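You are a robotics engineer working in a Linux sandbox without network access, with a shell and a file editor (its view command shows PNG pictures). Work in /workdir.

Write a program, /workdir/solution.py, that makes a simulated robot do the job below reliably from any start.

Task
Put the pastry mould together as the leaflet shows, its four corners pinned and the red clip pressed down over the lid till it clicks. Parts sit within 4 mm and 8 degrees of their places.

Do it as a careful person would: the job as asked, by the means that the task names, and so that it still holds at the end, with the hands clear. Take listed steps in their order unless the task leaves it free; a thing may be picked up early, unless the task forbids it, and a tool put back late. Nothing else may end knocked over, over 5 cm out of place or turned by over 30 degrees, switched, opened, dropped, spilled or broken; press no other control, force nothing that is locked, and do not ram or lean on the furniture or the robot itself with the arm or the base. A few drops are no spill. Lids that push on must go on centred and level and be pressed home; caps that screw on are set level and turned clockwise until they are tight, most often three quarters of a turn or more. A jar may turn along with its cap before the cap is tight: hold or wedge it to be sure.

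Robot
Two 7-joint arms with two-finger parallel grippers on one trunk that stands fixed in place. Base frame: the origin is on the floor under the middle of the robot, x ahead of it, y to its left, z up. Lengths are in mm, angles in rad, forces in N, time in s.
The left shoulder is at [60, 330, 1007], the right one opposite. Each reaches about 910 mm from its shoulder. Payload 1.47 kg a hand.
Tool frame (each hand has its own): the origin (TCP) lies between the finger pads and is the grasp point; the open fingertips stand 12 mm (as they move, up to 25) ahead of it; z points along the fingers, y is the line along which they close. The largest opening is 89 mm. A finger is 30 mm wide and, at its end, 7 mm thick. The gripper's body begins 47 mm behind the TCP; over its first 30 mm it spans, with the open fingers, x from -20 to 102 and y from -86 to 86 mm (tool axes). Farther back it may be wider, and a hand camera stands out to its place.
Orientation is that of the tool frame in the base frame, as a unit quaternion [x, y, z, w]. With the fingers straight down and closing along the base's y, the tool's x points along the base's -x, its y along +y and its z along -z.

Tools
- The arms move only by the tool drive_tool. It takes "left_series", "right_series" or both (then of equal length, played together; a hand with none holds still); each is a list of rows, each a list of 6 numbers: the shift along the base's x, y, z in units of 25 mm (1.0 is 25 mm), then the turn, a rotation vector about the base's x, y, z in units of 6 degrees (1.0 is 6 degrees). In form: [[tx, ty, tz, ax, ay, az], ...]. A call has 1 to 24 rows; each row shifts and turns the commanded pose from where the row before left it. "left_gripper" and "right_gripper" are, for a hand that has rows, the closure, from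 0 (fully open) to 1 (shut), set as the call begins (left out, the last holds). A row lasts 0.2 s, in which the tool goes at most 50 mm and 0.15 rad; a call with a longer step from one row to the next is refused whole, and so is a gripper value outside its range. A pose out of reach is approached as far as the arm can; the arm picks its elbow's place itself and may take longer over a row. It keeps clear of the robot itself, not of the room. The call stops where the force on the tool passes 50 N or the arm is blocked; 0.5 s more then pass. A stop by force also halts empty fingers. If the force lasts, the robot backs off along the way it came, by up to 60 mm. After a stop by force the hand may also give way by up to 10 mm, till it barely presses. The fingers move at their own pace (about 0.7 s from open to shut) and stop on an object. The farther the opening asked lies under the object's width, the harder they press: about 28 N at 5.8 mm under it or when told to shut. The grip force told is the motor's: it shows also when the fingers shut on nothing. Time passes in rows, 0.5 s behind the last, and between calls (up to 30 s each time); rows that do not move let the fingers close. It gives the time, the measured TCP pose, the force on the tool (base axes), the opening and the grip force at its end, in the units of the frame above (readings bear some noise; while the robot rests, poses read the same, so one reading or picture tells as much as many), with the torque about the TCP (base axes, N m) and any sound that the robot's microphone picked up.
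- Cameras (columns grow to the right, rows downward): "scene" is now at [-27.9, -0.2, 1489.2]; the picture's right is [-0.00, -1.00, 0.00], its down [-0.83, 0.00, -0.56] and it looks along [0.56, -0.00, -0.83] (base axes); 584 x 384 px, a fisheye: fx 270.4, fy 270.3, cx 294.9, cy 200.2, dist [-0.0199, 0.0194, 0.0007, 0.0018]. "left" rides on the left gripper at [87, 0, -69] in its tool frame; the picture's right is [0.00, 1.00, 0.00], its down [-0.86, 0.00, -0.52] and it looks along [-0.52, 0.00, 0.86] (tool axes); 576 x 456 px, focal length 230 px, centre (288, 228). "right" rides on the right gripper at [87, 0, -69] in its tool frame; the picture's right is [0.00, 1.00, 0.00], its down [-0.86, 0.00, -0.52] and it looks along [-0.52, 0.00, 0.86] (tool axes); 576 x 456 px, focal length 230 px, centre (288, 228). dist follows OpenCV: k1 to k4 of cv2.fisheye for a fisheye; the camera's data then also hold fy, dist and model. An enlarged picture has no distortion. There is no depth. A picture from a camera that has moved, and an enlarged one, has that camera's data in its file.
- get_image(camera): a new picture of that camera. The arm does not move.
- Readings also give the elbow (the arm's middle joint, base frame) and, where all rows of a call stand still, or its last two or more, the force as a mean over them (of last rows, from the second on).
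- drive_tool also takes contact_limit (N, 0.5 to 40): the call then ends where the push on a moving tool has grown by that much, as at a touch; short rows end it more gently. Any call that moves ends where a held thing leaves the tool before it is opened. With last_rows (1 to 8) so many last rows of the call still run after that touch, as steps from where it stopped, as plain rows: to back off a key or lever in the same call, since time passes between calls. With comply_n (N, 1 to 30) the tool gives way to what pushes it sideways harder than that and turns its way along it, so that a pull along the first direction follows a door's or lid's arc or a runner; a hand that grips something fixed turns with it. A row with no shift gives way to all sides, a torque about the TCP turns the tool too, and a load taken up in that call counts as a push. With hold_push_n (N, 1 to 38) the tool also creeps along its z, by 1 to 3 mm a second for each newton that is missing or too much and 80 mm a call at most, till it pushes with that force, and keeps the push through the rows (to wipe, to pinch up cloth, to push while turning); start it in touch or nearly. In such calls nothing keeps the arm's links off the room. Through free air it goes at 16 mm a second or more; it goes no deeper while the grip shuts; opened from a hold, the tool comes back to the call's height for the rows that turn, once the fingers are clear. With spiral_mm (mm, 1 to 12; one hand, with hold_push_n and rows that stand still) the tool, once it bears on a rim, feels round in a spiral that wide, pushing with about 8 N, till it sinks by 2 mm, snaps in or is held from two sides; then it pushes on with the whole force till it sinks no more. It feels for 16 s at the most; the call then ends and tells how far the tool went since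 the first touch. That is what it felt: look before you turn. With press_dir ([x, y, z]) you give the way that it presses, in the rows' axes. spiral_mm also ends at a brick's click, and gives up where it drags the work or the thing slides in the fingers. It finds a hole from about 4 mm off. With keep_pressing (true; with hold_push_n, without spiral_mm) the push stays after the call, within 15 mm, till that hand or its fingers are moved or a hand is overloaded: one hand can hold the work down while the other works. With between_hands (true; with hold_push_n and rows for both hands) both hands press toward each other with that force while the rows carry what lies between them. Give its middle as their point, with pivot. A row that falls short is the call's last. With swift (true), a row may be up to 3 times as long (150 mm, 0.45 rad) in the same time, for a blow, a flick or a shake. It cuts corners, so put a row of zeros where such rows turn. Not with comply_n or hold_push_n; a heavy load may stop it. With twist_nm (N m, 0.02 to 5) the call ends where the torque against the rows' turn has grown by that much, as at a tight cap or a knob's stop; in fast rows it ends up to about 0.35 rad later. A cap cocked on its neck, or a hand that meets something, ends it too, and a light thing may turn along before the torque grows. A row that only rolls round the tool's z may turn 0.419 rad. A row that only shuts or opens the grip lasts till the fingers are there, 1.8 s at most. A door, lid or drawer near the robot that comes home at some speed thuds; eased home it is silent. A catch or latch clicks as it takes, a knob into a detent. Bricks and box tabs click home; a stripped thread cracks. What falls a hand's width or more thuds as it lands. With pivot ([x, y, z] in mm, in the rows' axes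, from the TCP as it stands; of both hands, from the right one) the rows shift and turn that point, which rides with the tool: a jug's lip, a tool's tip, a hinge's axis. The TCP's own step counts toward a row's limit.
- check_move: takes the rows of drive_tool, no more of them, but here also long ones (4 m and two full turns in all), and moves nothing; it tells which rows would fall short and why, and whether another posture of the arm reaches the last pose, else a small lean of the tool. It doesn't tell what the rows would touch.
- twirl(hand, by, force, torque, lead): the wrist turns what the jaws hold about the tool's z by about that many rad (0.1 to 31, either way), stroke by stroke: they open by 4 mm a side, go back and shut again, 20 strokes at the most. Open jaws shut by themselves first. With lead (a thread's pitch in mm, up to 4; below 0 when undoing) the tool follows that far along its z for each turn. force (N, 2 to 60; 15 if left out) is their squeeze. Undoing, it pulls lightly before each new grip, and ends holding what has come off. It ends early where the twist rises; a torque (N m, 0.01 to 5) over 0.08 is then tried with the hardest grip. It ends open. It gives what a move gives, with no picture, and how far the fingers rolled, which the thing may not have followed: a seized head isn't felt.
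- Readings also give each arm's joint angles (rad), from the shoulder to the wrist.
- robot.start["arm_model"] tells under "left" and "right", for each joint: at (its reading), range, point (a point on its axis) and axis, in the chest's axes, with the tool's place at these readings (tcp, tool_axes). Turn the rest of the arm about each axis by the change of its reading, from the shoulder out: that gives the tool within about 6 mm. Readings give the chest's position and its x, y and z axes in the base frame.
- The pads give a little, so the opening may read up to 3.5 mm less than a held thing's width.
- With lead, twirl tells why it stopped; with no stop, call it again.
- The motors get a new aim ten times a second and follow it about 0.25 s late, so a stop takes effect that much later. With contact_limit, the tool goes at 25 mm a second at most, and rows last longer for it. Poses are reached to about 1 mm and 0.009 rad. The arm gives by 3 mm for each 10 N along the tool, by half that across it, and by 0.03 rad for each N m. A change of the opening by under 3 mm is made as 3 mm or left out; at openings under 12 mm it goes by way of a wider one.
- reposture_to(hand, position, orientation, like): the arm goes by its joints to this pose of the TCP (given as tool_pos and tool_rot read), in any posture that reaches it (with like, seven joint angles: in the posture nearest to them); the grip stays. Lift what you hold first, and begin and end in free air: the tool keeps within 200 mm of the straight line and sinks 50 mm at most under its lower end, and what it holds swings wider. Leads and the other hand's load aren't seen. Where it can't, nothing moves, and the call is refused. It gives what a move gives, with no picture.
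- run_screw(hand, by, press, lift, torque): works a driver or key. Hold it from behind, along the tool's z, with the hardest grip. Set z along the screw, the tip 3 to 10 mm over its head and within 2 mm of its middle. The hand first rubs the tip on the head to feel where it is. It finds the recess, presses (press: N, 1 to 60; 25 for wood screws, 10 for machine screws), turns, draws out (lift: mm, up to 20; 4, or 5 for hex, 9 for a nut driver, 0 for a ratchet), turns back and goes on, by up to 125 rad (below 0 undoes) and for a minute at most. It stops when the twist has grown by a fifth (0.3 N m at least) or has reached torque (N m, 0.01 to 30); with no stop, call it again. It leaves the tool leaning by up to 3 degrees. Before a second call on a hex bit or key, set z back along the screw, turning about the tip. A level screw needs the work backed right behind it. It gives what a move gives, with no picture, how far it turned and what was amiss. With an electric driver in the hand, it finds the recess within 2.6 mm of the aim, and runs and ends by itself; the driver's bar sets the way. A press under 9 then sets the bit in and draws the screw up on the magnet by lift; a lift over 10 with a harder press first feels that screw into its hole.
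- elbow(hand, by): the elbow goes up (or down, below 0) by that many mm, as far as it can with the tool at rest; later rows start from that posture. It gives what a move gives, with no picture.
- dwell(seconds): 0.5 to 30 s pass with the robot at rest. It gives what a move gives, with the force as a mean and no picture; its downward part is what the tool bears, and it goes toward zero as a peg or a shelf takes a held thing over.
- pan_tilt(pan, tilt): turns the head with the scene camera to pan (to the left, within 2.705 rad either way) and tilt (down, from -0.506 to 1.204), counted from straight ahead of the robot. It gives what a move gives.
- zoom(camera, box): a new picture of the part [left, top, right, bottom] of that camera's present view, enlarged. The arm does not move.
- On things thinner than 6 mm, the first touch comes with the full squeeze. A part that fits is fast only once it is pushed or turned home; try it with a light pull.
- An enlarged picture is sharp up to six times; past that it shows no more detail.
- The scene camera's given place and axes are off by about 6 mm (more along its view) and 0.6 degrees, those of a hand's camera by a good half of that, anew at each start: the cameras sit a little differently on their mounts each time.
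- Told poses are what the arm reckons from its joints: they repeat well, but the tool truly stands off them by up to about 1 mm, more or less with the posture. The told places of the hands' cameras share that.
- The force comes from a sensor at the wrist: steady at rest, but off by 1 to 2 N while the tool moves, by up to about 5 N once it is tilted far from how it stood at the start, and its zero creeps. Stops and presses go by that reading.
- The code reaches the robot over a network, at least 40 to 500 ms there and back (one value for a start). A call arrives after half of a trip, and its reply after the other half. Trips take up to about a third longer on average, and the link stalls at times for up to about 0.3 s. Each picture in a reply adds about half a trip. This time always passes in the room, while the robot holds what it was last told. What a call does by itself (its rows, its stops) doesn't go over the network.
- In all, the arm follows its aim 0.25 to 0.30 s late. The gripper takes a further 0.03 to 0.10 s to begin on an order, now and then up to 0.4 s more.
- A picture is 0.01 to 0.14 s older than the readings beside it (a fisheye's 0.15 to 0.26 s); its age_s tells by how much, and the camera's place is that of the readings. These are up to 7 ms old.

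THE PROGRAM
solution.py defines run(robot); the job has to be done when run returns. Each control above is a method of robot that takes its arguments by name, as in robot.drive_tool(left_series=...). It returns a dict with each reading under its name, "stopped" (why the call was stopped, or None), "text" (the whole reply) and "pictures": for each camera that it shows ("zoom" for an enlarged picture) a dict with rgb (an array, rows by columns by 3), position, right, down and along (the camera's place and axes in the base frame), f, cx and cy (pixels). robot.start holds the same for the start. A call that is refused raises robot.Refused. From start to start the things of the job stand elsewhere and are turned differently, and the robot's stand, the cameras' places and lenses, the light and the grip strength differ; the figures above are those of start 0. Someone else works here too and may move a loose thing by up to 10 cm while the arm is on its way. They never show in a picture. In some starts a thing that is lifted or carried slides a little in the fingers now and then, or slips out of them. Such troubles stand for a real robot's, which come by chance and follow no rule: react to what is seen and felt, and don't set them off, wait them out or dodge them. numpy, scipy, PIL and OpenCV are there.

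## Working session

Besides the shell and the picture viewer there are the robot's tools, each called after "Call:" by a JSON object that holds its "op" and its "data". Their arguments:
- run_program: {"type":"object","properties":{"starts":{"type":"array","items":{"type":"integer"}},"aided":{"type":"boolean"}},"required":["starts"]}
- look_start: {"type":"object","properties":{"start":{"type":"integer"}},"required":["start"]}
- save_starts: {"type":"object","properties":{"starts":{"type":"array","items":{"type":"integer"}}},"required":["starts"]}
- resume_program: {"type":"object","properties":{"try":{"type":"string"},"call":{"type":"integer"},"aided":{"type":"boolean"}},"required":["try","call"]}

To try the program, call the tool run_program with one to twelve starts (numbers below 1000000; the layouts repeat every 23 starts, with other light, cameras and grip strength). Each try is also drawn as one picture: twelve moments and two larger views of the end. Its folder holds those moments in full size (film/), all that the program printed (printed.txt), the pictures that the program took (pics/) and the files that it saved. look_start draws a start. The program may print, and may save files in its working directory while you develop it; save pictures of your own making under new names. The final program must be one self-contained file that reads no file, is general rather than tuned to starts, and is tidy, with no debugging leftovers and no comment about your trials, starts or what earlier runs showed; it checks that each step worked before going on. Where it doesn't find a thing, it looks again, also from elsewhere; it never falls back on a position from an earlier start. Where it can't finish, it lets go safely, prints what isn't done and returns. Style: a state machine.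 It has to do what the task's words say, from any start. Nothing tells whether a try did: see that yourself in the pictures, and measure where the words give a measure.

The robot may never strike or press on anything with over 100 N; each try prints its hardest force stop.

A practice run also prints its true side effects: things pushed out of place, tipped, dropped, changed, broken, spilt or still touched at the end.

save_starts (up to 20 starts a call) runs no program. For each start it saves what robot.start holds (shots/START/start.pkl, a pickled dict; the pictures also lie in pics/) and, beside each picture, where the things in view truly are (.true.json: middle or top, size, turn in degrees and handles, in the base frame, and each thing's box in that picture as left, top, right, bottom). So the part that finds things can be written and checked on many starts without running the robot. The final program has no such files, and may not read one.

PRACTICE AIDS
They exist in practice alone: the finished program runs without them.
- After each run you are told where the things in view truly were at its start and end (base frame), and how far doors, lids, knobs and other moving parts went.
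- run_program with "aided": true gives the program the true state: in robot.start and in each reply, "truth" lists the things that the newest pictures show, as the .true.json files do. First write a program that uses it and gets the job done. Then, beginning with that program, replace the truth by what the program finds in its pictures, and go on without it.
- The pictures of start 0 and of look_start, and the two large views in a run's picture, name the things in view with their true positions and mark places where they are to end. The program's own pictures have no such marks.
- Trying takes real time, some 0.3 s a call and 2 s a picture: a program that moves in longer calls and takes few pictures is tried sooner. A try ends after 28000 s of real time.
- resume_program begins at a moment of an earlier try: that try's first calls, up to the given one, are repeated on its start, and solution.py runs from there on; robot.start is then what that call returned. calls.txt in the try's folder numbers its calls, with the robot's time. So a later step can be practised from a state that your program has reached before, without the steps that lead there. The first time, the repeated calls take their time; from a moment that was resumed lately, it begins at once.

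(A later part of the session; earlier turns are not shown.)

```bash
cd /workdir && cat dev/src/70_job.py
```

```text
# ---------------------------------------------------------------- the job

PARTS = {SOLE: 1, LID_BOARD: 1, WALL_BOARD: 1, LID: 1, CLIP: 1, LONG: 2, SHORT: 2, PIN: 4, CHIMNEY: 2}
WHOLE_TOP = (230, -520), (930, 700)
SEATED = np.array([0.8, 0.8, 0.4, 0.6 * DEG, 0.6 * DEG, 0.5 * DEG])
ATTEMPTS = 9


class Place:
    """A part's place in the mould.

    seat is its pose on the sole. stations are the stops on the way in, as shifts from the seat.
    hole, where a part goes into another, is that other's place and the hole's mouth in its frame.
    """

    def __init__(self, shape, seat, stations, slack, hole=None):
        self.shape, self.seat, self.stations, self.slack, self.hole = shape, seat, stations, slack, hole
        self.part, self.attempts = None, 0

    def goal(self, sole):
        T = sole.T @ self.seat
        if self.hole and self.hole[0].part:
            mouths = apply(self.hole[0].part.T, self.hole[1])
            T[:2, 3] = mouths[np.linalg.norm(mouths - T[:3, 3], axis=1).argmin(), :2]
        return T

    def misfit(self, part, sole):
        """The part's shift (in the seat's axes) and turn in degrees from where it belongs."""
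        off = inv(self.goal(sole)) @ part.T
        shift = apply(off, part.shape.centre) - part.shape.centre
        if not part.shape.symmetry:
            return shift, tilt_of(off)
        return shift, min(apart(off, symmetry)[1] for symmetry in symmetries(part.shape))

    def holds(self, part, sole):
        shift, angle = self.misfit(part, sole)
        return part.shape is self.shape and angle < 5.5 and (np.abs(shift) < self.slack).all()


def leaflet_steps(sole):
    """The places in the leaflet's order; of two alike, the far one first."""
    def far_first(places):
        return sorted(places, key=lambda place: -place.goal(sole)[0, 3])

    longs = [Place(LONG, turn(Z, a) @ pose((0, 35, FLOOR)), [(0, 0, 55), (0, 0, 9)], (1.5, 2.3, 1.8))
             for a in (0, 180)]
    shorts = [Place(SHORT, turn(Z, a) @ pose((0, 90, FLOOR)), [(0, 4, 100), (0, 4, 9), (0, 0.3, 7)],
                    (2.0, 2.5, 1.8)) for a in (90, 270)]
    pins = [Place(PIN, short.seat @ pose((x, 6.5, 10)), [(0, 0, 90), (0, 0, 62)], (3, 3, 2.5),
                  (short, [(-41.5, 6.5, 66), (41.5, 6.5, 66)])) for short in shorts for x in (-41.5, 41.5)]
    lid = Place(LID, pose((0, 0, FLOOR + WALL_HEIGHT - 6.3)), [(0, 0, 60), (0, 0, 26)], (3.3, 3.3, 1.8))
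    clip = Place(CLIP, pose((0, 0, FLOOR)), [(0, 0, 110), (0, 0, 12)], (3, 3.3, 2))
    chimneys = [Place(CHIMNEY, lid.seat @ pose((x, 0, -5)), [(0, 0, 55), (0, 0, 20)], (2.5, 2.5, 2),
                      (lid, [(-60, 0, 9), (60, 0, 9)])) for x in (-60, 60)]
    return far_first(longs) + shorts + far_first(pins) + [lid, clip] + chimneys


class Job:
    """The state machine: each state does its work, checks it and returns the next state."""

    def __init__(self, robot):
        self.rig = Rig(robot)
        self.planner = Planner(self.rig)
        self.worktop = self.place = self.part = self.pick = self.arm = self.goals = None
        self.places, self.sole_set, self.surveys, self.troubles = [], False, 0, 0

    def run(self):
        state = self.begin
        while state:
            try:
                state = state()
            except Trouble as trouble:
                print(f"Looking again: {trouble}.")
                self.troubles += 1
                state = self.recover if self.troubles < 30 else self.give_up

    # -- what is known

    def all_of(self, shape):
        return [thing for thing in self.rig.things if thing.shape is shape]

    @property
    def sole(self):
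        return self.all_of(SOLE)[0]

    @property
    def seated(self):
        return [place.part for place in self.places if place.part]

    @property
    def loose(self):
        return [thing for thing in self.rig.things
                if thing.shape in GRIPS and thing.shape is not SOLE and thing not in self.seated]

    def without(self, thing):
        return [other for other in self.rig.things if other is not thing]

    def confirm(self, thing, views):
        """Fit the thing to new pictures where it was last seen. False if they do not show it there."""
        worth, fitted = best_fit(views, thing.shape, twins(thing.shape, thing.T), self.without(thing))[0]
        if worth < enough(thing.shape):
            return False
        thing.T = fitted.T
        return True

    def is_gone(self, thing, views):
        """Whether the pictures show the thing's place well, but not the thing."""
        return (agreement(views, thing, self.rig.things)[1] > 60
                and best_fit(views, thing.shape, [thing.T], self.without(thing))[0][0]
                < 0.6 * enough(thing.shape))

    def take_stock(self, views, low, high):
        """Bring the list of things up to date within this part of the worktop."""
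        rig, relief = self.rig, Relief(views, self.rig.table, low, high)
        mould = [(part, inv(self.sole.T) @ part.T) for part in self.seated] if self.all_of(SOLE) else []
        for shape, count in PARTS.items():
            hints = [place.goal(self.sole) for place in self.places
                     if place.shape is shape and self.all_of(SOLE)]
            for thing in self.all_of(shape):
                inside = ((thing.centre[:2] > low) & (thing.centre[:2] < high)).all()
                steady = thing in self.seated or shape in BASES
                if inside and not self.confirm(thing, views) and (not steady or self.is_gone(thing, views)):
                    rig.things.remove(thing)
            missing = count - len(self.all_of(shape))
            if missing:
                found = find(relief, shape, missing, rig.things, hints)
                rig.things += found
                if shape is SOLE and found:
                    self.follow_sole(found[0], mould)
        if self.all_of(SOLE):
            self.check_places()

    def follow_sole(self, sole, mould):
        """The sole was moved, with what stood on it."""
        if self.sole_set and sole.T[:3, 0] @ self.sole_way < 0:
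            sole.T = sole.T @ turn(Z, 180)
        for part, on_sole in mould:
            part.T = sole.T @ on_sole

    def check_places(self):
        for place in self.places:
            if place.part and (place.part not in self.rig.things or not place.holds(place.part, self.sole)):
                place.part = None

    def free_spots(self, shape, rests_, clear):
        """Poses on the bare worktop for a part, the roomiest that both arms reach first."""
        rig, scored = self.rig, []
        things = self.without(self.part)
        for rest in rests_:
            outline = apply(rest, shape.skin)
            outline = outline[np.unique(np.rint(outline / (9, 9, 40)), axis=0, return_index=True)[1]]
            rim = outline[cv2.convexHull(np.float32(outline[:, :2]), returnPoints=False)[:, 0]]
            for x, y in itertools.product(range(300, 661, 15), range(-360, 461, 20)):
                T = pose((x, y, rig.table))
                corners = apply(T, rim)
                far = [np.hypot(*(corners - arm.chain.shoulder)[:, :2].T).max() for arm in rig.arms]
                inset = self.worktop.inset(corners).min()
                cost = (max(0, max(far) - 620) / (25 if shape is SOLE else 120)
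                        + max(0, min(far) - 560) / 40 + max(0, 130 - inset) / 45)
                if inset > 22:
                    scored.append((cost, T @ rest, apply(T, outline)))
        spots = []
        for cost, T, points in sorted(scored, key=lambda entry: entry[0]):
            if len(spots) > 40 and cost > spots[0][0] + 2:
                break
            room = min(distances(points, [thing], 60).min() + 25 * (thing.shape in BASES[1:])
                       for thing in things)
            if room > clear:
                spots.append((cost + max(0, 60 - room) / 15, T))
        return [T for _, T in sorted(spots, key=lambda entry: entry[0])]

    def aside(self, part):
        """Lists of poses in which the part may be put down for a new grip, the better list first."""
        shape = part.shape
        stands = [[turn(Z, yaw) @ resting(shape, 0) for yaw in (0, 90, 180, 270)]] if shape is not PIN else []
        lies = [[turn(Z, yaw) @ resting(shape, 86) for yaw in (0, 180, 35, 215, 145, 325)]]
        lists = []
        for rests_ in stands + (lies if not shape.symmetry else []):
            spots = self.free_spots(shape, rests_[:2] if shape.symmetry else rests_[:1], 40)[:40:10]
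            lists.append([pose(T[:3, 3] - rests_[0][:3, 3]) @ rest if not shape.symmetry else T @ flip
                          for T in spots for rest, flip in zip(rests_, itertools.cycle((np.eye(4), turn(Z, 180))))])
        return lists

    # -- looking

    def begin(self):
        for arm in self.rig.arms:
            arm.open(FULL_GAP)
            arm.park()
        self.rig.face_worktop()
        return self.survey

    def survey(self):
        """Look over the whole worktop, from other sides each time."""
        rig, swerve = self.rig, (0, 30, -30, 15)[self.surveys % 4]
        self.surveys += 1
        if self.surveys > 6:
            return self.give_up
        for arm in rig.arms:
            arm.park()
        views = [rig.glance((570, y + swerve, rig.table), 290) for y in (430, 80, -270)]
        for arm, lines in ((rig.left, (560, 380, 200)), (rig.right, (-300, -50))):
            arm.open(FULL_GAP)
            for y, yaw in zip(lines, (110, 250, 110)):
                views += arm.inspect((490, y + swerve, rig.table), 240, [yaw + swerve], 420, 0)
            for y in lines[::-1]:
                views += arm.inspect((760, y + swerve, rig.table), 240, [180 + swerve], 430, -12)
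            arm.park()
        if self.worktop is None and not self.first_sight(views):
            return self.survey
        self.take_stock(views, *WHOLE_TOP)
        return self.choose

    def first_sight(self, views):
        """Line the cameras up on the sole and the boards, and find the worktop's edges and the leaflet."""
        rig = self.rig
        for mount in (rig.head, rig.left.mount, rig.right.mount):
            mount.balance([view for view in views if view.mount is mount], rig.table)
        relief = Relief(views, rig.table, *WHOLE_TOP)
        bases = [Thing(shape, T) for shape, count in ((SOLE, 1), (WALL_BOARD, 2))
                 for _, T in relief.search(shape, np.eye(4), count)]
        fit(views, bases, (16, 14, 12, 8, 6, 4, 3, 2, 2, 1.5, 1.5, 1.5), [FLAT] * 3, calibrate=True)
        if min(merit(views, base) for base in bases) < 0.25:
            return False
        guesses = [board.T @ turn(Z, a) for board in bases[1:] for a in (0, 90, 180, 270)]
        lid_board = max((Thing(LID_BOARD, T) for T in guesses), key=lambda board: merit(views, board))
        wall_board = max(bases[1:], key=lambda board: np.linalg.norm(board.centre - lid_board.centre))
        back = Relief(views, rig.table, (lid_board.centre[0] + 140, -520), (1050, 700))
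        self.worktop = Worktop(relief)
        rig.things = [bases[0], lid_board, wall_board, find_leaflet(back)]
        return True

    def seek(self):
        """Look closely round the place where the part was last."""
        rig, point = self.rig, np.array([*self.part.centre[:2], self.rig.table + 20])
        arm = min(rig.arms, key=lambda arm: np.linalg.norm(point - arm.chain.shoulder))
        for each in rig.arms:
            each.park()
        views = [rig.glance(point, 240)]
        arm.open(FULL_GAP)
        views += arm.inspect(point, 190, np.array([100, 180, 260]) + 17 * (self.troubles % 3 - 1), 340, 14)
        self.take_stock(views, point[:2] - 170, point[:2] + 170)
        return self.choose

    def calibrate(self):
        """Line all three cameras up on the sole where it now lies."""
        rig, sole = self.rig, self.sole
        views = []
        for arm in (self.arm, rig.other(self.arm)):
            arm.open(FULL_GAP)
            views += arm.inspect(sole.centre, 140, (90, 180, 270, -arm.sign * 320))
            arm.park()
        views += [rig.glance(sole.centre)] + [rig.glance((570, y, rig.table), 290) for y in (430, -270)]
        bases = [thing for thing in rig.things if thing.shape in BASES]
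        for base in bases:
            base.T = pose((*base.T[:2, 3], rig.table)) @ turn(Z, yaw_of(base.T))
        fit(views, bases, (8, 6, 4, 3, 2, 2, 1.5, 1.5, 1.5), [FLAT] * len(bases), self.loose, True, True)
        if merit(views, sole, rig.things) < enough(SOLE):
            raise Trouble("the sole is not where it was put")
        self.sole_set, self.sole_way, self.places = True, sole.T[:3, 0], leaflet_steps(sole)
        return self.choose

    def gauge(self, arm, views, mould=()):
        """Measure how the hand holds its part, against the mould if that is in the pictures."""
        part, others = arm.held, self.without(arm.held)
        spread = np.kron(np.eye(2), arm.T[:3, :3]) * (4, 1, 4, 0.8 * DEG, 5 * DEG, 0.8 * DEG)
        pad = arm.T @ pose((0, 0, tip_ahead(arm.gap) - 8))
        slid = [pad @ pose((x, 0, z)) @ turn(Y, angle) @ inv(pad) @ part.T
                for x in (0, -6, 6) for z in (0, 5, 11) for angle in (0, -6, 6, -13, 13, -22, 22, -33, 33)]
        worth, fitted = best_fit(views, part.shape, [part.T], others, spread)[0]
        if worth < 0.5:
            slid.sort(key=lambda T: -agreement(views, Thing(part.shape, T), others, 2.0)[0])
            rival, thing = best_fit(views, part.shape, slid[:4], others, spread)[0]
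            if rival > worth + 0.04:
                worth, fitted = rival, thing
        if worth < 0.6 * enough(part.shape):
            raise Trouble(f"the {part.shape.name} is not seen in the hand")
        part.T = fitted.T
        if mould:
            spreads = [None if thing.shape is SOLE else SEATED for thing in mould]
            fit(views, [*mould, part], (3, 2.5, 2, 1.5, 1.2, 1.2), [*spreads, spread], wobble=True)
        arm.hold = inv(arm.T) @ part.T

    def mould_views(self, arm, part):
        half = part.shape.radius + 25
        return [arm.look(part.centre - 0.3 * half * Z, half), self.rig.glance(self.sole.centre + 50 * Z)]

    # -- deciding

    def choose(self):
        """Pick the next part, and the way to take it."""
        if not self.all_of(SOLE):
            return self.survey
        if not self.sole_set:
            return self.choose_sole_move()
        self.place = next((place for place in self.places if not place.part), None)
        if self.place is None:
            return self.finish
        self.place.attempts += 1
        parts = [thing for thing in self.loose if thing.shape is self.place.shape]
        if self.place.attempts > ATTEMPTS:
            return self.give_up
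        if not parts:
            return self.survey
        goal = self.place.goal(self.sole)
        parts.sort(key=lambda part: np.linalg.norm(part.centre - goal[:3, 3]))
        if self.plan(parts, [goal]):
            return self.approach
        return self.make_room(parts)

    def choose_sole_move(self):
        sole = self.sole
        reach = Thing(sole.shape, sole.T)
        riders = [thing for thing in self.loose
                  if distances(thing.skin * (1, 1, 0) + (sole.T[2, 3] + 3) * Z, [reach]).min() < 2]
        self.place = None
        if riders:
            return self.approach if self.plan(riders, None) else self.give_up
        self.part = sole
        spots = self.free_spots(SOLE, [turn(Z, 90)], 30)[:60]
        lifted = shifted(sole.T, 22 * Z)
        spots = [min((T @ s for s in symmetries(SOLE)), key=lambda T: apart(T, sole.T)[1]) for T in spots]
        clear = (T for T in spots if all(
            distances(apply(step, SOLE.skin[::5]), self.without(sole)).min() > 7
            for step in between(lifted, shifted(T, 22 * Z), 12)))
        spots = list(itertools.islice(clear, 2)) or spots[:2]
        return self.approach if self.plan([sole], spots) else self.make_room([sole])

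    def make_room(self, parts):
        """No grip was found: put the nearest thing aside, or else look again."""
        near = [(distances(part.skin[::3], [thing], 80).min(), k)
                for part in parts for k, thing in enumerate(self.loose) if thing not in parts]
        near = [self.loose[k] for gap, k in sorted(near) if gap < 45]
        self.place = None
        if near and self.plan(near, None):
            return self.approach
        self.part = parts[0]
        raise Trouble(f"no hand can take the {self.part.shape.name}")

    def plan(self, parts, goals):
        """Find a grip on one of the parts that leads to the goals (None: aside), the plainest way first."""
        planner = self.planner

        def direct(pick, goals):
            option = planner.place(pick.arm, self.part, inv(pick.grip.T), pick.grip.width, goals)
            return option and option[0]

        def passed(pick, goals):
            option = planner.meeting(pick.arm, self.part, inv(pick.grip.T), pick.grip.width, goals)
            return option and 0.0

        for onward, is_aside in ((direct, False), (passed, False), (direct, True), (passed, True)):
            for self.part in parts:
                lists = self.aside(self.part) if is_aside else [goals] * (goals is not None)
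                for self.goals in lists if onward is direct or self.part.shape.symmetry else ():
                    self.pick = planner.pick(self.part, functools.partial(onward, goals=self.goals))
                    if self.pick:
                        self.is_aside = is_aside
                        return True
        return False

    # -- handling

    def approach(self):
        """Go over the part and see that it, and what stands round it, is still there."""
        rig, part, pick = self.rig, self.part, self.pick
        self.arm = arm = pick.arm
        rig.other(arm).park()
        views = []
        if tilt_of(part.T) > 10 or part.shape is SOLE:
            views += arm.inspect(part.centre, part.shape.radius + 25, (120, 240), 220)
        arm.open(pick.gap)
        arm.travel(backed(pick.tool(part), HOVER))
        views += [arm.look(part.centre, part.shape.radius + 25), rig.glance(part.centre, 200)]
        before = part.T
        if not self.confirm(part, views):
            raise Trouble(f"the {part.shape.name} is not where it was")
        if not part.shape.symmetry:
            part.T = frame(part.T[:3, 3], before[:3, 1], part.T[:3, 2])
        gone = [thing for thing in self.loose if thing is not part and self.is_gone(thing, views[-1:])]
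        if gone and self.troubles % 2 == 0:
            raise Trouble(f"the {gone[0].shape.name} is not where it was")
        if apart(before, part.T)[1] > 25 or self.planner.opening(pick, part, 0.5) is None:
            return self.choose
        return self.grasp

    def grasp(self):
        rig, arm, part, pick = self.rig, self.arm, self.part, self.pick
        grip, tool = pick.grip, pick.tool(part)
        arm.open(min(pick.gap, self.planner.opening(pick, part, 0.5)))
        arm.drive(backed(tool, 45))
        touched = arm.feel(backed(tool, -9 if grip.feel else 0), 16 if grip.feel else 6)
        short = (inv(tool) @ arm.T)[2, 3]
        if touched and short < (-7 if grip.feel else -3.5):
            raise Trouble(f"the hand met something on its way to the {part.shape.name}")
        if touched and part.shape is SOLE:
            rig.table = apply(arm.T, hand_shape(round(arm.gap)).skin)[:, 2].min() - FLOOR
        if touched:
            arm.drive(backed(arm.aim, 0.5 + max(0, tip_ahead(grip.width) - tip_ahead(arm.gap))
                             + (arm.gap - grip.width) / 4 * abs(math.sin(grip.skew * DEG))))
        was = part.T
        part.T = arm.T @ inv(grip.T)
        try:
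            arm.seize(part, grip.width)
        except Trouble:
            part.T = was
            raise
        if part.shape is SOLE:
            arm.drive(shifted(arm.aim, 22 * Z), 6)
        elif arm.drive(shifted(arm.aim, LIFT * Z), 5, 25):
            raise Trouble(f"the {part.shape.name} is stuck")
        return self.carry

    def carry(self):
        """With the part in hand: on to its goal, to the other hand, or back down."""
        arm, part, planner = self.arm, self.part, self.planner
        option = planner.place(arm, part, arm.hold, arm.width, self.goals)
        if option:
            self.goal = option[1]
            return self.insert if self.place and not self.is_aside else self.set_down
        self.meeting = part.shape.symmetry and planner.meeting(arm, part, arm.hold, arm.width, self.goals)
        if self.meeting:
            return self.hand_over
        raise Trouble(f"the {part.shape.name} cannot be set down as it is held")

    def hand_over(self):
        rig, part, giver = self.rig, self.part, self.arm
        taker, (give, grip) = rig.other(giver), self.meeting
        half = part.shape.radius + 20
        giver.travel(give)
        views = [giver.look(part.centre, half), rig.glance(part.centre)]
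        self.gauge(giver, views)
        taker.open(grip.gaps[0])
        taker.travel(backed(part.T @ grip.T, HOVER))
        self.gauge(giver, views + [taker.look(part.centre, half)])
        tool = part.T @ grip.T
        taker.drive(backed(tool, 50))
        if taker.feel(tool, 6) and apart(taker.T, tool)[0] > 4:
            taker.drive(backed(tool, HOVER))
            raise Trouble(f"the {taker.side} hand met something at the {part.shape.name}")
        taker.seize(part, grip.width)
        giver.open(giver.width + RELEASE)
        self.arm, taker.hold = taker, inv(grip.T)
        giver.drive(backed(giver.aim, HOVER), 15)
        giver.park()
        return self.carry

    def let_go(self, arm):
        arm.open(min(arm.width + RELEASE, FULL_GAP))
        arm.drive(backed(arm.aim, HOVER), 12)

    def set_down(self):
        """Put the part on the bare worktop."""
        arm, part = self.arm, self.part
        if part.shape is SOLE:
            over = shifted(self.goal, 22 * Z) @ inv(arm.hold)
            if arm.straight_is_clear(arm.aim, over):
                arm.drive(over, 15)
            else:
                arm.travel(over)
        else:
            arm.travel(shifted(self.goal, 45 * Z) @ inv(arm.hold))
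            self.gauge(arm, [arm.look(part.centre, part.shape.radius + 25), self.rig.glance(part.centre)])
            arm.drive(shifted(self.goal, 20 * Z) @ inv(arm.hold))
        arm.feel(shifted(self.goal, -8 * Z) @ inv(arm.hold), 16, 7 if part.shape is SOLE else 4)
        self.let_go(arm)
        return self.calibrate if part.shape is SOLE else self.seek

    def insert(self):
        """Bring the part down into its place, measuring it against the mould at each station."""
        arm, part, place, sole = self.arm, self.part, self.place, self.sole
        relabel = inv(place.goal(sole)) @ self.goal
        relabel[:3, 3] = 0

        def tool_at(shift):
            return place.goal(sole) @ pose(shift) @ relabel @ inv(arm.hold)

        def line_up(station):
            for _ in range(3):
                self.gauge(arm, self.mould_views(arm, part), [sole] + self.seated)
                off, turned = apart(part.T, tool_at(station) @ arm.hold)
                if off < 0.6 and turned < 0.5:
                    return
                if not self.planner.place(arm, part, arm.hold, arm.width, [place.goal(sole)]):
                    raise Trouble(f"the {part.shape.name} has slid too far in the hand")
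                arm.drive(tool_at(station), 5, 6)
                if off < 2.5 and turned < 2:
                    return

        arm.travel(tool_at(place.stations[0]))
        line_up(place.stations[0])
        for station in place.stations[1:]:
            if arm.drive(tool_at(station), 5, 5):
                raise Trouble(f"the {part.shape.name} met something over its place")
            line_up(station)
        last = np.array(place.stations[-1], float)
        for nudge in ((0, 0), (0, 0), (0, 0.9), (0, -0.9), (0.9, 0), (-0.9, 0)):
            arm.drive(tool_at((*nudge, last[2])), 5, 6)
            arm.feel(tool_at((*nudge, -4)), 12)
            if place.misfit(part, sole)[0][2] < (4.5 if part.shape is CLIP else 1.8):
                return self.press if part.shape is CLIP else self.release
            arm.drive(tool_at((*nudge, last[2])), 5)
            line_up(last)
        raise Trouble(f"the {part.shape.name} does not go into its place")

    def press(self):
        """Push the clip down till it clicks."""
        arm = self.arm
        arm.drive(shifted(arm.aim, -16 * Z), 1.0, 40)
        return self.release

    def release(self):
        """Let go, and see that the part sits as it should."""
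        arm, part, place, sole = self.arm, self.part, self.place, self.sole
        self.let_go(arm)
        views = self.mould_views(arm, part)
        mould = [sole] + self.seated
        fit(views, [*mould, part], (4, 3, 2, 1.5, 1.2, 1.2), [None] + [SEATED] * len(self.seated) + [3 * SEATED],
            wobble=True)
        if merit(views, part, mould) < 0.8 * enough(part.shape):
            raise Trouble(f"the {part.shape.name} is not seen in its place")
        if place.holds(part, sole):
            place.part = part
        return self.choose

    # -- trouble and the end

    def recover(self):
        """Put down what is held, draw back and look again."""
        rig = self.rig
        for arm in sorted(rig.arms, key=lambda arm: arm.held is not None):
            if arm.held and rig.other(arm).held is not arm.held:
                self.put_away(arm)
            elif apart(arm.T, arm.home)[0] > 30:
                arm.open(max(arm.gap, (arm.width or 0) + RELEASE if arm.held else 14))
                self.draw_back(arm)
        return self.seek if self.part is not None and self.worktop else self.survey

    def draw_back(self, arm):
        options = [backed(arm.aim, HOVER), shifted(arm.aim, HOVER * Z), backed(arm.aim, 30)]
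        room = arm.chain.postures(options)[1]
        for T in [T for T, r in zip(options, room) if r >= 0][:1]:
            arm.drive(T, 12)

    def put_away(self, arm):
        """Set the held part on a free spot, as well as the hold allows."""
        self.arm, self.part = arm, arm.held
        arm.drive(shifted(arm.aim, 30 * Z), 6)
        part = self.part
        as_held = pose(rot=part.T[:3, :3]) @ pose(-part.shape.centre)
        as_held = shifted(as_held, -Z * apply(as_held, part.shape.skin)[:, 2].min())
        for goals in self.aside(part) + [self.free_spots(part.shape, [as_held], 30)[:40:5]]:
            option = self.planner.place(arm, part, arm.hold, arm.width, goals)
            if option:
                arm.travel(shifted(option[1], 40 * Z) @ inv(arm.hold))
                break
        arm.feel(shifted(arm.aim, Z * (self.rig.table - 10 - part.skin[:, 2].min())), 25)
        self.let_go(arm)

    def finish(self):
        """Look the finished mould over from all sides."""
        rig, sole = self.rig, self.sole
        arm = self.arm
        arm.open(FULL_GAP)
        views = arm.inspect(sole.centre + 60 * Z, 130, (90, 180, 270), 260, 30)
        arm.park()
        views.append(rig.glance(sole.centre + 50 * Z))
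        fit(views, [sole] + self.seated, (3, 2, 1.5), [None] + [2 * SEATED] * len(self.seated), wobble=True)
        self.check_places()
        if all(place.part for place in self.places):
            print("The mould is put together.")
            return None
        return self.choose

    def give_up(self):
        """Let go safely and tell what is left to do."""
        for arm in self.rig.arms:
            try:
                if arm.held:
                    self.put_away(arm)
                arm.park()
            except Trouble as trouble:
                arm.open(FULL_GAP)
                print(f"The {arm.side} arm stays where it is: {trouble}.")
        left = [place.shape.name for place in self.places if not place.part]
        print("Not done:", ", ".join(left) if self.places else "the whole mould")
        return None


def run(robot):
    Job(robot).run()
```

```bash
cd /workdir && cat dev/src/30_fit.py dev/src/40_search.py
```

```text
# ---------------------------------------------------------------- pictures and fitting

def step_pose(d):
    return pose(d[:3], spin(d[3:]))


def pose_of(picture):
    axes = np.column_stack([picture["right"], picture["down"], picture["along"]])
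    return pose(picture["position"], Rotation.from_matrix(axes).as_matrix())


def ramp(value, none, full):
    return np.clip((value - none) / (full - none), 0, 1)


class Mount:
    """How a camera truly sits, against where it is said to sit."""

    def __init__(self, spread_mm, spread_degrees):
        self.error = np.zeros(6)
        self.spread = np.repeat([spread_mm, spread_degrees * DEG], 3)
        self.wood = None

    def balance(self, views, table):
        """Take the worktop's colour in these pictures as this camera's reference."""
        grid = np.stack(np.meshgrid(np.arange(350, 850, 10), np.arange(-450, 650, 10), table), -1)
        tones = []
        for view in views:
            pixels = view.project(grid.reshape(-1, 3))[0]
            tones.append(view.sample(view.tone, pixels[None])[0][view.inside(pixels)])
        tones = np.concatenate(tones)
        warm = tones[(tones[:, 1] > 0.03) & (tones[:, 2] < -0.12)]
        self.wood = np.median(warm[warm[:, 0] > np.percentile(warm[:, 0], 80) - 0.5], 0)


class View:
    """A picture without distortion, with the hands as they stood when it was taken."""

    def __init__(self, picture, mount, hands):
        self.rgb, self.mount, self.hands = picture["rgb"], mount, hands
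        self.f, self.middle = picture["f"], np.array([picture["cx"], picture["cy"]])
        self.told = pose_of(picture)
        self.error = np.zeros(6)
        self.cover = bulk_of(hands)
        light = np.log(self.rgb.astype(np.float32) + 25)
        light = cv2.GaussianBlur(light, (0, 0), 0.9)
        self.slopes = [cv2.Sobel(light, cv2.CV_32F, *d, scale=1 / 8) for d in ((1, 0), (0, 1))]

    @property
    def T(self):
        return self.told @ step_pose(self.mount.error + self.error)

    def tone(self):
        """Brightness, redness and blueness on a logarithmic scale."""
        light = np.log(cv2.GaussianBlur(self.rgb, (0, 0), 1).astype(np.float32) + 10)
        return light @ np.float32([[1 / 3, 1, 0], [1 / 3, -1, -1], [1 / 3, 0, 1]])

    def colours(self):
        """How well each pixel goes with each of COLOURS, from 0 to 255."""
        bright, red, blue = np.moveaxis(self.tone - self.mount.wood, 2, 0)
        grey = ramp(blue, 0.04, 0.14) * ramp(red, -0.4, -0.3) * ramp(red, 0.25, 0.12)
        maps = [ramp(np.abs(red), 0.2, 0.12) * ramp(np.abs(blue), 0.22, 0.14) * ramp(bright, -0.9, -0.6),
                ramp(red, -0.22, -0.33), ramp(red, 0.3, 0.5), ramp(blue, -0.12, -0.3),
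                grey * ramp(bright, -0.25, -0.65), grey * ramp(bright, -0.9, -0.6),
                grey * ramp(bright, -0.8, -0.45)]
        return (255 * np.array(maps)).astype(np.uint8)

    def project(self, points):
        q = apply(inv(self.T), points)
        return self.middle + self.f * q[..., :2] / np.maximum(q[..., 2:], 1), q

    def inside(self, pixels, border=3):
        return ((pixels > border) & (pixels < np.array(self.rgb.shape[1::-1]) - 1 - border)).all(-1)

    def sample(self, image, pixels):
        return cv2.remap(image, pixels.astype(np.float32), None, cv2.INTER_LINEAR,
                         borderMode=cv2.BORDER_REPLICATE)

    def shows(self, thing):
        pixel, q = self.project(thing.centre)
        return q[2] > 10 and self.inside(pixel, -self.f * thing.shape.radius / q[2])

    def visible(self, thing, others):
        """The thing's edges in its own frame, less those that are out of sight."""
        eye = self.T[:3, 3]
        edges = thing.shape.outline(apply(inv(thing.T), eye))
        edges = edges.only(self.inside(self.project(apply(thing.T, edges.points))[0]))
        world = apply(thing.T, edges.points)
        return edges.only(~(self.cover.hides(world, eye, 0.8) | others.hides(world, eye)))

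    def match(self, T, edges, reach):
        """Look across each edge point, as far as reach (mm), for the picture's own edge."""
        world = apply(T, edges.points)
        pixels, q = self.project(world)
        along, outward = (self.project(world + 0.1 * way @ T[:3, :3].T)[0] - pixels
                          for way in (edges.tangents, edges.outward))
        scale = self.f / np.maximum(q[:, 2], 20)
        weight = edges.weight * np.minimum(1, np.linalg.norm(along, axis=1) * 10 / scale)
        along = unit(along)
        normal = along[:, ::-1] * (-1, 1)
        normal *= np.where((normal * outward).sum(1, keepdims=True) < 0, -1, 1)
        span = max(2.0, reach * np.median(scale))
        stride = max(0.5, span / 24)
        offsets = np.arange(-math.ceil(span / stride), math.ceil(span / stride) + 1) * stride
        probes = pixels[:, None] + offsets[:, None] * normal[:, None]
        gx, gy = (self.sample(slope, probes) for slope in self.slopes)
        across = np.linalg.norm(gx * normal[:, :1, None] + gy * normal[:, 1:, None], axis=2)
        beside = np.linalg.norm(gx * along[:, :1, None] + gy * along[:, 1:, None], axis=2)
        edge = across[:, 1:-1]
        peak = (edge >= across[:, :-2]) & (edge > across[:, 2:]) & (edge > 1.7 * beside[:, 1:-1])
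        firm = peak * edge ** 2 / (edge ** 2 + 0.035 ** 2)
        for colour in set(edges.inner) - {-1}:
            rows = edges.inner == colour
            inner, outer = (self.sample(self.colours[colour], probes[rows, 1:-1] + k * normal[rows, None])
                            for k in (-2.5, 3))
            firm[rows] *= 0.15 + 0.85 * ramp(inner.astype(int) - outer, 0, 100)
        best = (firm * edge ** 0.3 * np.exp(-1.5 * (offsets[1:-1] / span) ** 2)).argmax(1)
        rows = np.arange(len(best))
        before, at, after = (across[rows, best + k] for k in range(3))
        shift = 0.5 * (before - after) / np.minimum(before - 2 * at + after, -1e-6)
        offset = offsets[best + 1] + stride * np.clip(shift, -0.5, 0.5)
        slope = np.column_stack([normal, -(normal * q[:, :2]).sum(1) / q[:, 2]]) * scale[:, None]
        return dict(offset=offset, firm=firm[rows, best], weight=weight, span=span, scale=scale,
                    slope=slope, q=q, world=world)


def cover_for(thing, others):
    """The other things that stand near enough to hide a part of this one."""
    return bulk_of([other for other in others if other is not thing
                    and np.linalg.norm(other.centre - thing.centre)
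                    < other.shape.radius + thing.shape.radius + 60])


LOOSE = np.repeat([20.0, 20 * DEG], 3)
WOBBLE = np.repeat([0.3, 0.05 * DEG], 3)


def fit(views, things, reaches, spreads=None, others=(), calibrate=False, wobble=False):
    """Move the things till their edges lie on those of the pictures.

    spreads gives for each thing how far it may be off (base axes, about its centre; a 6x6
    root of the covariance, six deviations, or None for a thing that stays). With calibrate
    the cameras' mounts are fitted too, with wobble each picture's own small error.
    """
    spreads = [LOOSE] * len(things) if spreads is None else spreads
    free = [(thing, s) for thing, s in zip(things, spreads) if s is not None]
    free += [(mount, mount.spread) for mount in {view.mount for view in views} if calibrate]
    free += [(view, WOBBLE) for view in views if wobble]
    slot = {id(item): slice(6 * k, 6 * k + 6) for k, (item, _) in enumerate(free)}
    prior, moved = np.zeros((6 * len(free),) * 2), np.zeros(6 * len(free))
    for item, s in free:
        root = np.linalg.inv(np.diag(s) if np.ndim(s) == 1 else s)
        prior[slot[id(item)], slot[id(item)]] = root.T @ root
        moved[slot[id(item)]] = getattr(item, "error", 0)
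    pairs = []
    for count, reach in enumerate(reaches):
        if count % 3 == 0:
            pairs = []
            for thing in things:
                cover = cover_for(thing, (*things, *others))
                pairs += [(thing, view, view.visible(thing, cover)) for view in views
                          if view.shows(thing)]
            pairs = [pair for pair in pairs if len(pair[2].points) > 5]
        if not pairs:
            return
        blocks = []
        for thing, view, edges in pairs:
            m = view.match(thing.T, edges, reach)
            J = np.zeros((len(m["q"]), len(moved)))
            push = m["slope"] @ view.T[:3, :3].T
            if id(thing) in slot:
                J[:, slot[id(thing)]] = np.hstack([push, np.cross(m["world"] - thing.centre, push)])
            for item in (view, view.mount):
                if id(item) in slot:
                    J[:, slot[id(item)]] = -np.hstack([m["slope"], np.cross(m["q"], m["slope"])])
            noise = np.hypot(0.7, 0.3 * m["scale"]) * 2.5
            blocks.append((J, m["offset"], m["weight"] * m["firm"] / noise ** 2,
                           np.full(len(J), max(0.8, m["span"] / 3))))
        J, offset, weight, width = (np.concatenate(column) for column in zip(*blocks))
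        d = np.zeros(len(moved))
        for widen in (2.5, 1.5, 1, 1):
            w = weight / (1 + ((offset - J @ d) / (width * widen)) ** 2) ** 2
            d = np.linalg.solve((J.T * w) @ J + prior, (J.T * w) @ offset - prior @ moved)
        moved += d
        for item, _ in free:
            part = d[slot[id(item)]]
            if isinstance(item, Thing):
                item.T = pose(item.centre) @ step_pose(part) @ pose(-item.centre) @ item.T
            else:
                item.error = item.error + part


def agreement(views, thing, others=(), slack=0.8):
    """The share of the thing's visible edges that the pictures show, and how much is visible."""
    cover = cover_for(thing, others)
    found = total = 0.0
    for view in (view for view in views if view.shows(thing)):
        edges = view.visible(thing, cover)
        if len(edges.points) > 5:
            m = view.match(thing.T, edges, 2 * slack)
            near = np.exp(-0.5 * (m["offset"] / np.maximum(0.8, slack * m["scale"])) ** 2)
            found += (m["weight"] * m["firm"] * near).sum()
            total += m["weight"].sum()
    return found / (total + 5), total


def colouring(views, thing, others=()):
    """The mean share, over the thing's colours, of its visible faces that look as they should."""
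    cover = cover_for(thing, others)
    found, total = np.zeros((2, len(COLOURS)))
    for view in (view for view in views if view.shows(thing)):
        eye = view.T[:3, 3]
        points, paint = thing.shape.patches(apply(inv(thing.T), eye), thing.T[2, :3])
        world = apply(thing.T, points)
        pixels = view.project(world)[0]
        keep = view.inside(pixels) & ~view.cover.hides(world, eye, 0.8) & ~cover.hides(world, eye)
        columns, rows = np.rint(pixels[keep]).astype(int).T
        np.add.at(found, paint[keep], view.colours[paint[keep], rows, columns] / 255)
        np.add.at(total, paint[keep], 1)
    weight = np.minimum(total, 10)
    return (weight @ (found / np.maximum(total, 1)) + 0.5) / (weight.sum() + 1)


# ---------------------------------------------------------------- searching the worktop

CELL, LEVEL, BINS, RIM = 2.5, 4.0, 12, 88
BASES = (SOLE, WALL_BOARD, LID_BOARD)


def evidence(view, table):
    """Pictures of how firmly an edge of each level direction, or each colour, shows near a pixel."""
    gx, gy = view.slopes
    xx, xy, yy = (gx * gx).sum(2), (gx * gy).sum(2), (gy * gy).sum(2)
    power = np.hypot(xx - yy, 2 * xy)
    angle = 0.5 * np.arctan2(2 * xy, xx - yy)
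    nx, ny = np.cos(angle), np.sin(angle)
    v, u = np.indices(angle.shape, np.float32)
    ridge = np.ones(angle.shape, bool)
    for side in (-1, 1):
        ridge &= power >= view.sample(power, np.dstack([u + side * nx, v + side * ny]))
    T = view.T
    slant = -(nx * (u - view.middle[0]) + ny * (v - view.middle[1])) / view.f
    normal = np.dstack([nx, ny, slant]) @ T[:3, :3].T
    heading = np.arctan2(normal[..., 0], -normal[..., 1]) / math.pi * BINS
    firm = ridge * power / (power + 0.04 ** 2)
    scale = view.f * max(-T[2, 2], 0.5) / (T[2, 3] - table - 30)
    disc = cv2.getStructuringElement(cv2.MORPH_ELLIPSE, (2 * round(2.2 * scale) + 1,) * 2)
    maps = []
    for b in range(BINS):
        off = np.abs((heading - b + BINS / 2) % BINS - BINS / 2)
        near = cv2.dilate((255 * firm * ramp(off, 1.5, 0.7)).astype(np.uint8), disc)
        clutter = cv2.blur(near, (round(24 * scale),) * 2)
        maps.append(cv2.subtract(near, clutter // 3 * 2))
    maps += [cv2.dilate(colour, disc) for colour in view.colours]
    clear = np.full(angle.shape, 255, np.uint8)
    for hand in view.hands:
        for solid in hand.shape.solids:
            pixels, q = view.project(apply(hand.T, solid.skin(100)))
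            if q[:, 2].min() > 5:
                cv2.fillConvexPoly(clear, cv2.convexHull(pixels.astype(np.int32)), 0)
    clear = cv2.erode(clear, disc)
    maps = np.dstack(maps + [clear]) & clear[..., None]
    return [np.ascontiguousarray(maps[..., k:k + 4]) for k in range(0, maps.shape[2], 4)]


class Relief:
    """What several pictures agree on, over a piece of the worktop, level by level."""

    def __init__(self, views, table, low, high):
        self.views, self.table, self.low = views, table, np.array(low, float)
        self.size = np.ceil((np.array(high) - low) / CELL).astype(int)
        self.maps = [evidence(view, table) for view in views]
        self.levels = {}

    def level(self, k):
        if k not in self.levels:
            nx, ny = self.size + 2 * RIM
            total = np.zeros((5, nx, ny, 4), np.uint16)
            for view, maps in zip(self.views, self.maps):
                into = inv(view.T)
                corner = apply(into, (*(self.low - RIM * CELL), self.table + k * LEVEL))
                lens = np.array([[view.f, 0, view.middle[0]], [0, view.f, view.middle[1]], [0, 0, 1]])
                H = lens @ np.column_stack([into[:3, 1] * CELL, into[:3, 0] * CELL, corner])
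                for part, image in zip(total, maps):
                    part += cv2.warpPerspective(image, H, (ny, nx),
                                                flags=cv2.WARP_INVERSE_MAP | cv2.INTER_NEAREST)
            total = np.moveaxis(total, 3, 1).reshape(20, nx, ny)
            self.levels[k] = (total[:-1] * (255 / (total[-1] + np.float32(90)))).astype(np.uint8)
        return self.levels[k]

    def search(self, shape, rest, count):
        """The likeliest poses of the shape when it rests so, each with a score from 0 to 1."""
        points, headings, paints = features(shape, rest)
        levels = [self.level(k) for k in np.rint(points[:, 2] / LEVEL).astype(int)]
        span = (shape.symmetry or 1) if abs(rest[2, 2]) > 0.99 else 360
        reach = np.hypot(points[:, 0], points[:, 1]).max()
        yaws = np.linspace(0, span, math.ceil(span / min(15, 4.5 / reach / DEG)), False)
        nx, ny = self.size
        best, best_yaw = np.zeros((nx, ny), np.uint16), np.zeros((nx, ny), np.float32)
        for yaw in yaws:
            cells = np.rint(apply(turn(Z, yaw), points)[:, :2] / CELL).astype(int) + RIM
            channels = np.where(paints < 0, np.rint((headings + yaw) / 180 * BINS) % BINS, BINS + paints)
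            score = np.zeros((nx, ny), np.uint16)
            for level, channel, (i, j) in zip(levels, channels.astype(int), cells):
                score += level[channel, i:i + nx, j:j + ny]
            best_yaw[score > best] = yaw
            np.maximum(best, score, out=best)
        found, clear = [], round((120 if shape in BASES else min(22, 0.8 * reach)) / CELL)
        for _ in range(count):
            i, j = np.unravel_index(best.argmax(), best.shape)
            place = pose((*(self.low + CELL * np.array([i, j])), self.table))
            found.append((best[i, j] / 255 / len(points), place @ turn(Z, best_yaw[i, j]) @ rest))
            best[max(i - clear, 0):i + clear + 1, max(j - clear, 0):j + clear + 1] = 0
        return found


def features(shape, rest):
    """Level edges and coloured faces of a resting shape that show from above."""
    edges, faces = [], []
    for eye in ((0, 0, 400), (150, 0, 400), (-150, 0, 400), (0, 150, 400), (0, -150, 400)):
        seen = shape.outline(apply(inv(rest), eye))
        points, tangents, weight = seen.points, seen.tangents @ rest[:3, :3].T, seen.weight
        edges.append(np.column_stack([apply(rest, points), np.arctan2(tangents[:, 1], tangents[:, 0]) / DEG,
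                                      -np.ones(len(points)), weight * (np.abs(tangents[:, 2]) < 0.35)]))
        points, paints = shape.patches(apply(inv(rest), eye), rest[2, :3])
        faces.append(np.column_stack([apply(rest, points), np.zeros(len(points)), paints,
                                      1 / np.bincount(paints, minlength=1)[paints]]))
    rows = []
    for part, count in ((np.concatenate(edges), 90), (np.concatenate(faces), 30)):
        steps = np.cumsum(part[:, 5])
        rows.append(part[np.searchsorted(steps, (np.arange(count) + 0.5) / count * steps[-1])])
    rows = np.concatenate(rows)
    return rows[:, :3], rows[:, 3], rows[:, 4]


def resting(shape, degrees, height=0, axis=X):
    """The shape tipped by so much, its middle over the origin and its lowest point at that height."""
    T = turn(axis, degrees) @ pose(-shape.centre)
    return shifted(T, Z * (height - apply(T, shape.skin)[:, 2].min()))


def rests(shape):
    tips = {LONG: (0, 92, -90), SHORT: (0, 93, -86), CHIMNEY: (0, 40, 86, 180), PIN: (0, 86)}
    if shape in BASES or shape is LEAFLET:
        return [np.eye(4)]
    return [resting(shape, tip, height) for tip in tips.get(shape, (0,)) for height in (0, BOARD_HEIGHT)]


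def twins(shape, T):
    """The pose, and the one that looks much like it."""
    return [T, T @ turn(Z, 180)] if shape in (LONG, SHORT, LID_BOARD) else [T]


SETTLE = (5, 4, 3, 2.5, 2, 1.5)
RESTING = np.array([8, 8, 4, 6 * DEG, 6 * DEG, 8 * DEG])
FLAT = np.array([15, 15, 0.05, 0.01 * DEG, 0.01 * DEG, 10 * DEG])


def merit(views, thing, others=()):
    """How well the pictures bear the thing out, from 0 to 1."""
    share, amount = agreement(views, thing, others)
    return share * (0.35 + 0.65 * colouring(views, thing, others)) * min(1, amount / 40)


def enough(shape):
    return 0.24 if shape is PIN else 0.3


def best_fit(views, shape, guesses, others, spread=None):
    """Each guess fitted to the pictures, as (merit, thing), the best first."""
    spread = (FLAT if shape in BASES else RESTING) if spread is None else spread
    tried = []
    for T in guesses:
        thing = Thing(shape, T)
        fit(views, [thing], SETTLE, [spread], others)
        tried.append((merit(views, thing, others), thing))
    return sorted(tried, key=lambda entry: -entry[0])


def clashes(thing, others, table):
    """Whether the thing would stick in the worktop or take up another thing's room."""
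    skin = thing.skin
    if skin[:, 2].min() < table - 6:
        return True
    for other in others:
        gap = np.linalg.norm(other.centre - thing.centre)
        if gap < other.shape.radius + thing.shape.radius:
            distance = bulk_of([other], 1).distance(skin)
            if other.shape in BASES:
                if (distance < -2.5).mean() > 0.1 or distance.min() < -5:
                    return True
            elif (distance < 4).mean() > 0.3 or gap < 10:
                return True
    return False


def find(relief, shape, count, known, hints=()):
    """Up to count things of this shape that the pictures bear out, the best first."""
    guesses = sorted((guess for rest in rests(shape) for guess in relief.search(shape, rest, count + 3)),
                     key=lambda guess: -guess[0])
    guesses = [T for _, T in guesses if not clashes(Thing(shape, T), known, relief.table)]
    guesses = [twin for T in [*hints, *guesses[:5 * count + 3]] for twin in twins(shape, T)]
    found = []
    for worth, thing in best_fit(relief.views, shape, guesses, known):
        if len(found) < count and worth > enough(shape) and not clashes(thing, known + found, relief.table):
            found.append(thing)
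    return found


def find_leaflet(relief):
    """The leaflet stands at the back with its face to the robot."""
    T = relief.search(LEAFLET, np.eye(4), 1)[0][1]
    return Thing(LEAFLET, T if T[0, 1] > 0 else T @ turn(Z, 180))


class Worktop:
    """How far each point lies inside the worktop's edges."""

    def __init__(self, relief):
        level = relief.level(0)[BINS:, RIM:-RIM, RIM:-RIM]
        wood = ndimage.binary_opening(level[COLOURS.index("wood")] > 110, iterations=4)
        top = ndimage.binary_closing(np.pad(wood | (level[COLOURS.index("green")] > 128), 12), iterations=12)
        self.low = relief.low - 12 * CELL
        self.inside = ndimage.distance_transform_edt(ndimage.binary_fill_holes(top)) * CELL

    def inset(self, points):
        cells = (np.asarray(points)[..., :2] - self.low) / CELL
        return ndimage.map_coordinates(self.inside, np.moveaxis(cells, -1, 0), order=0)
```

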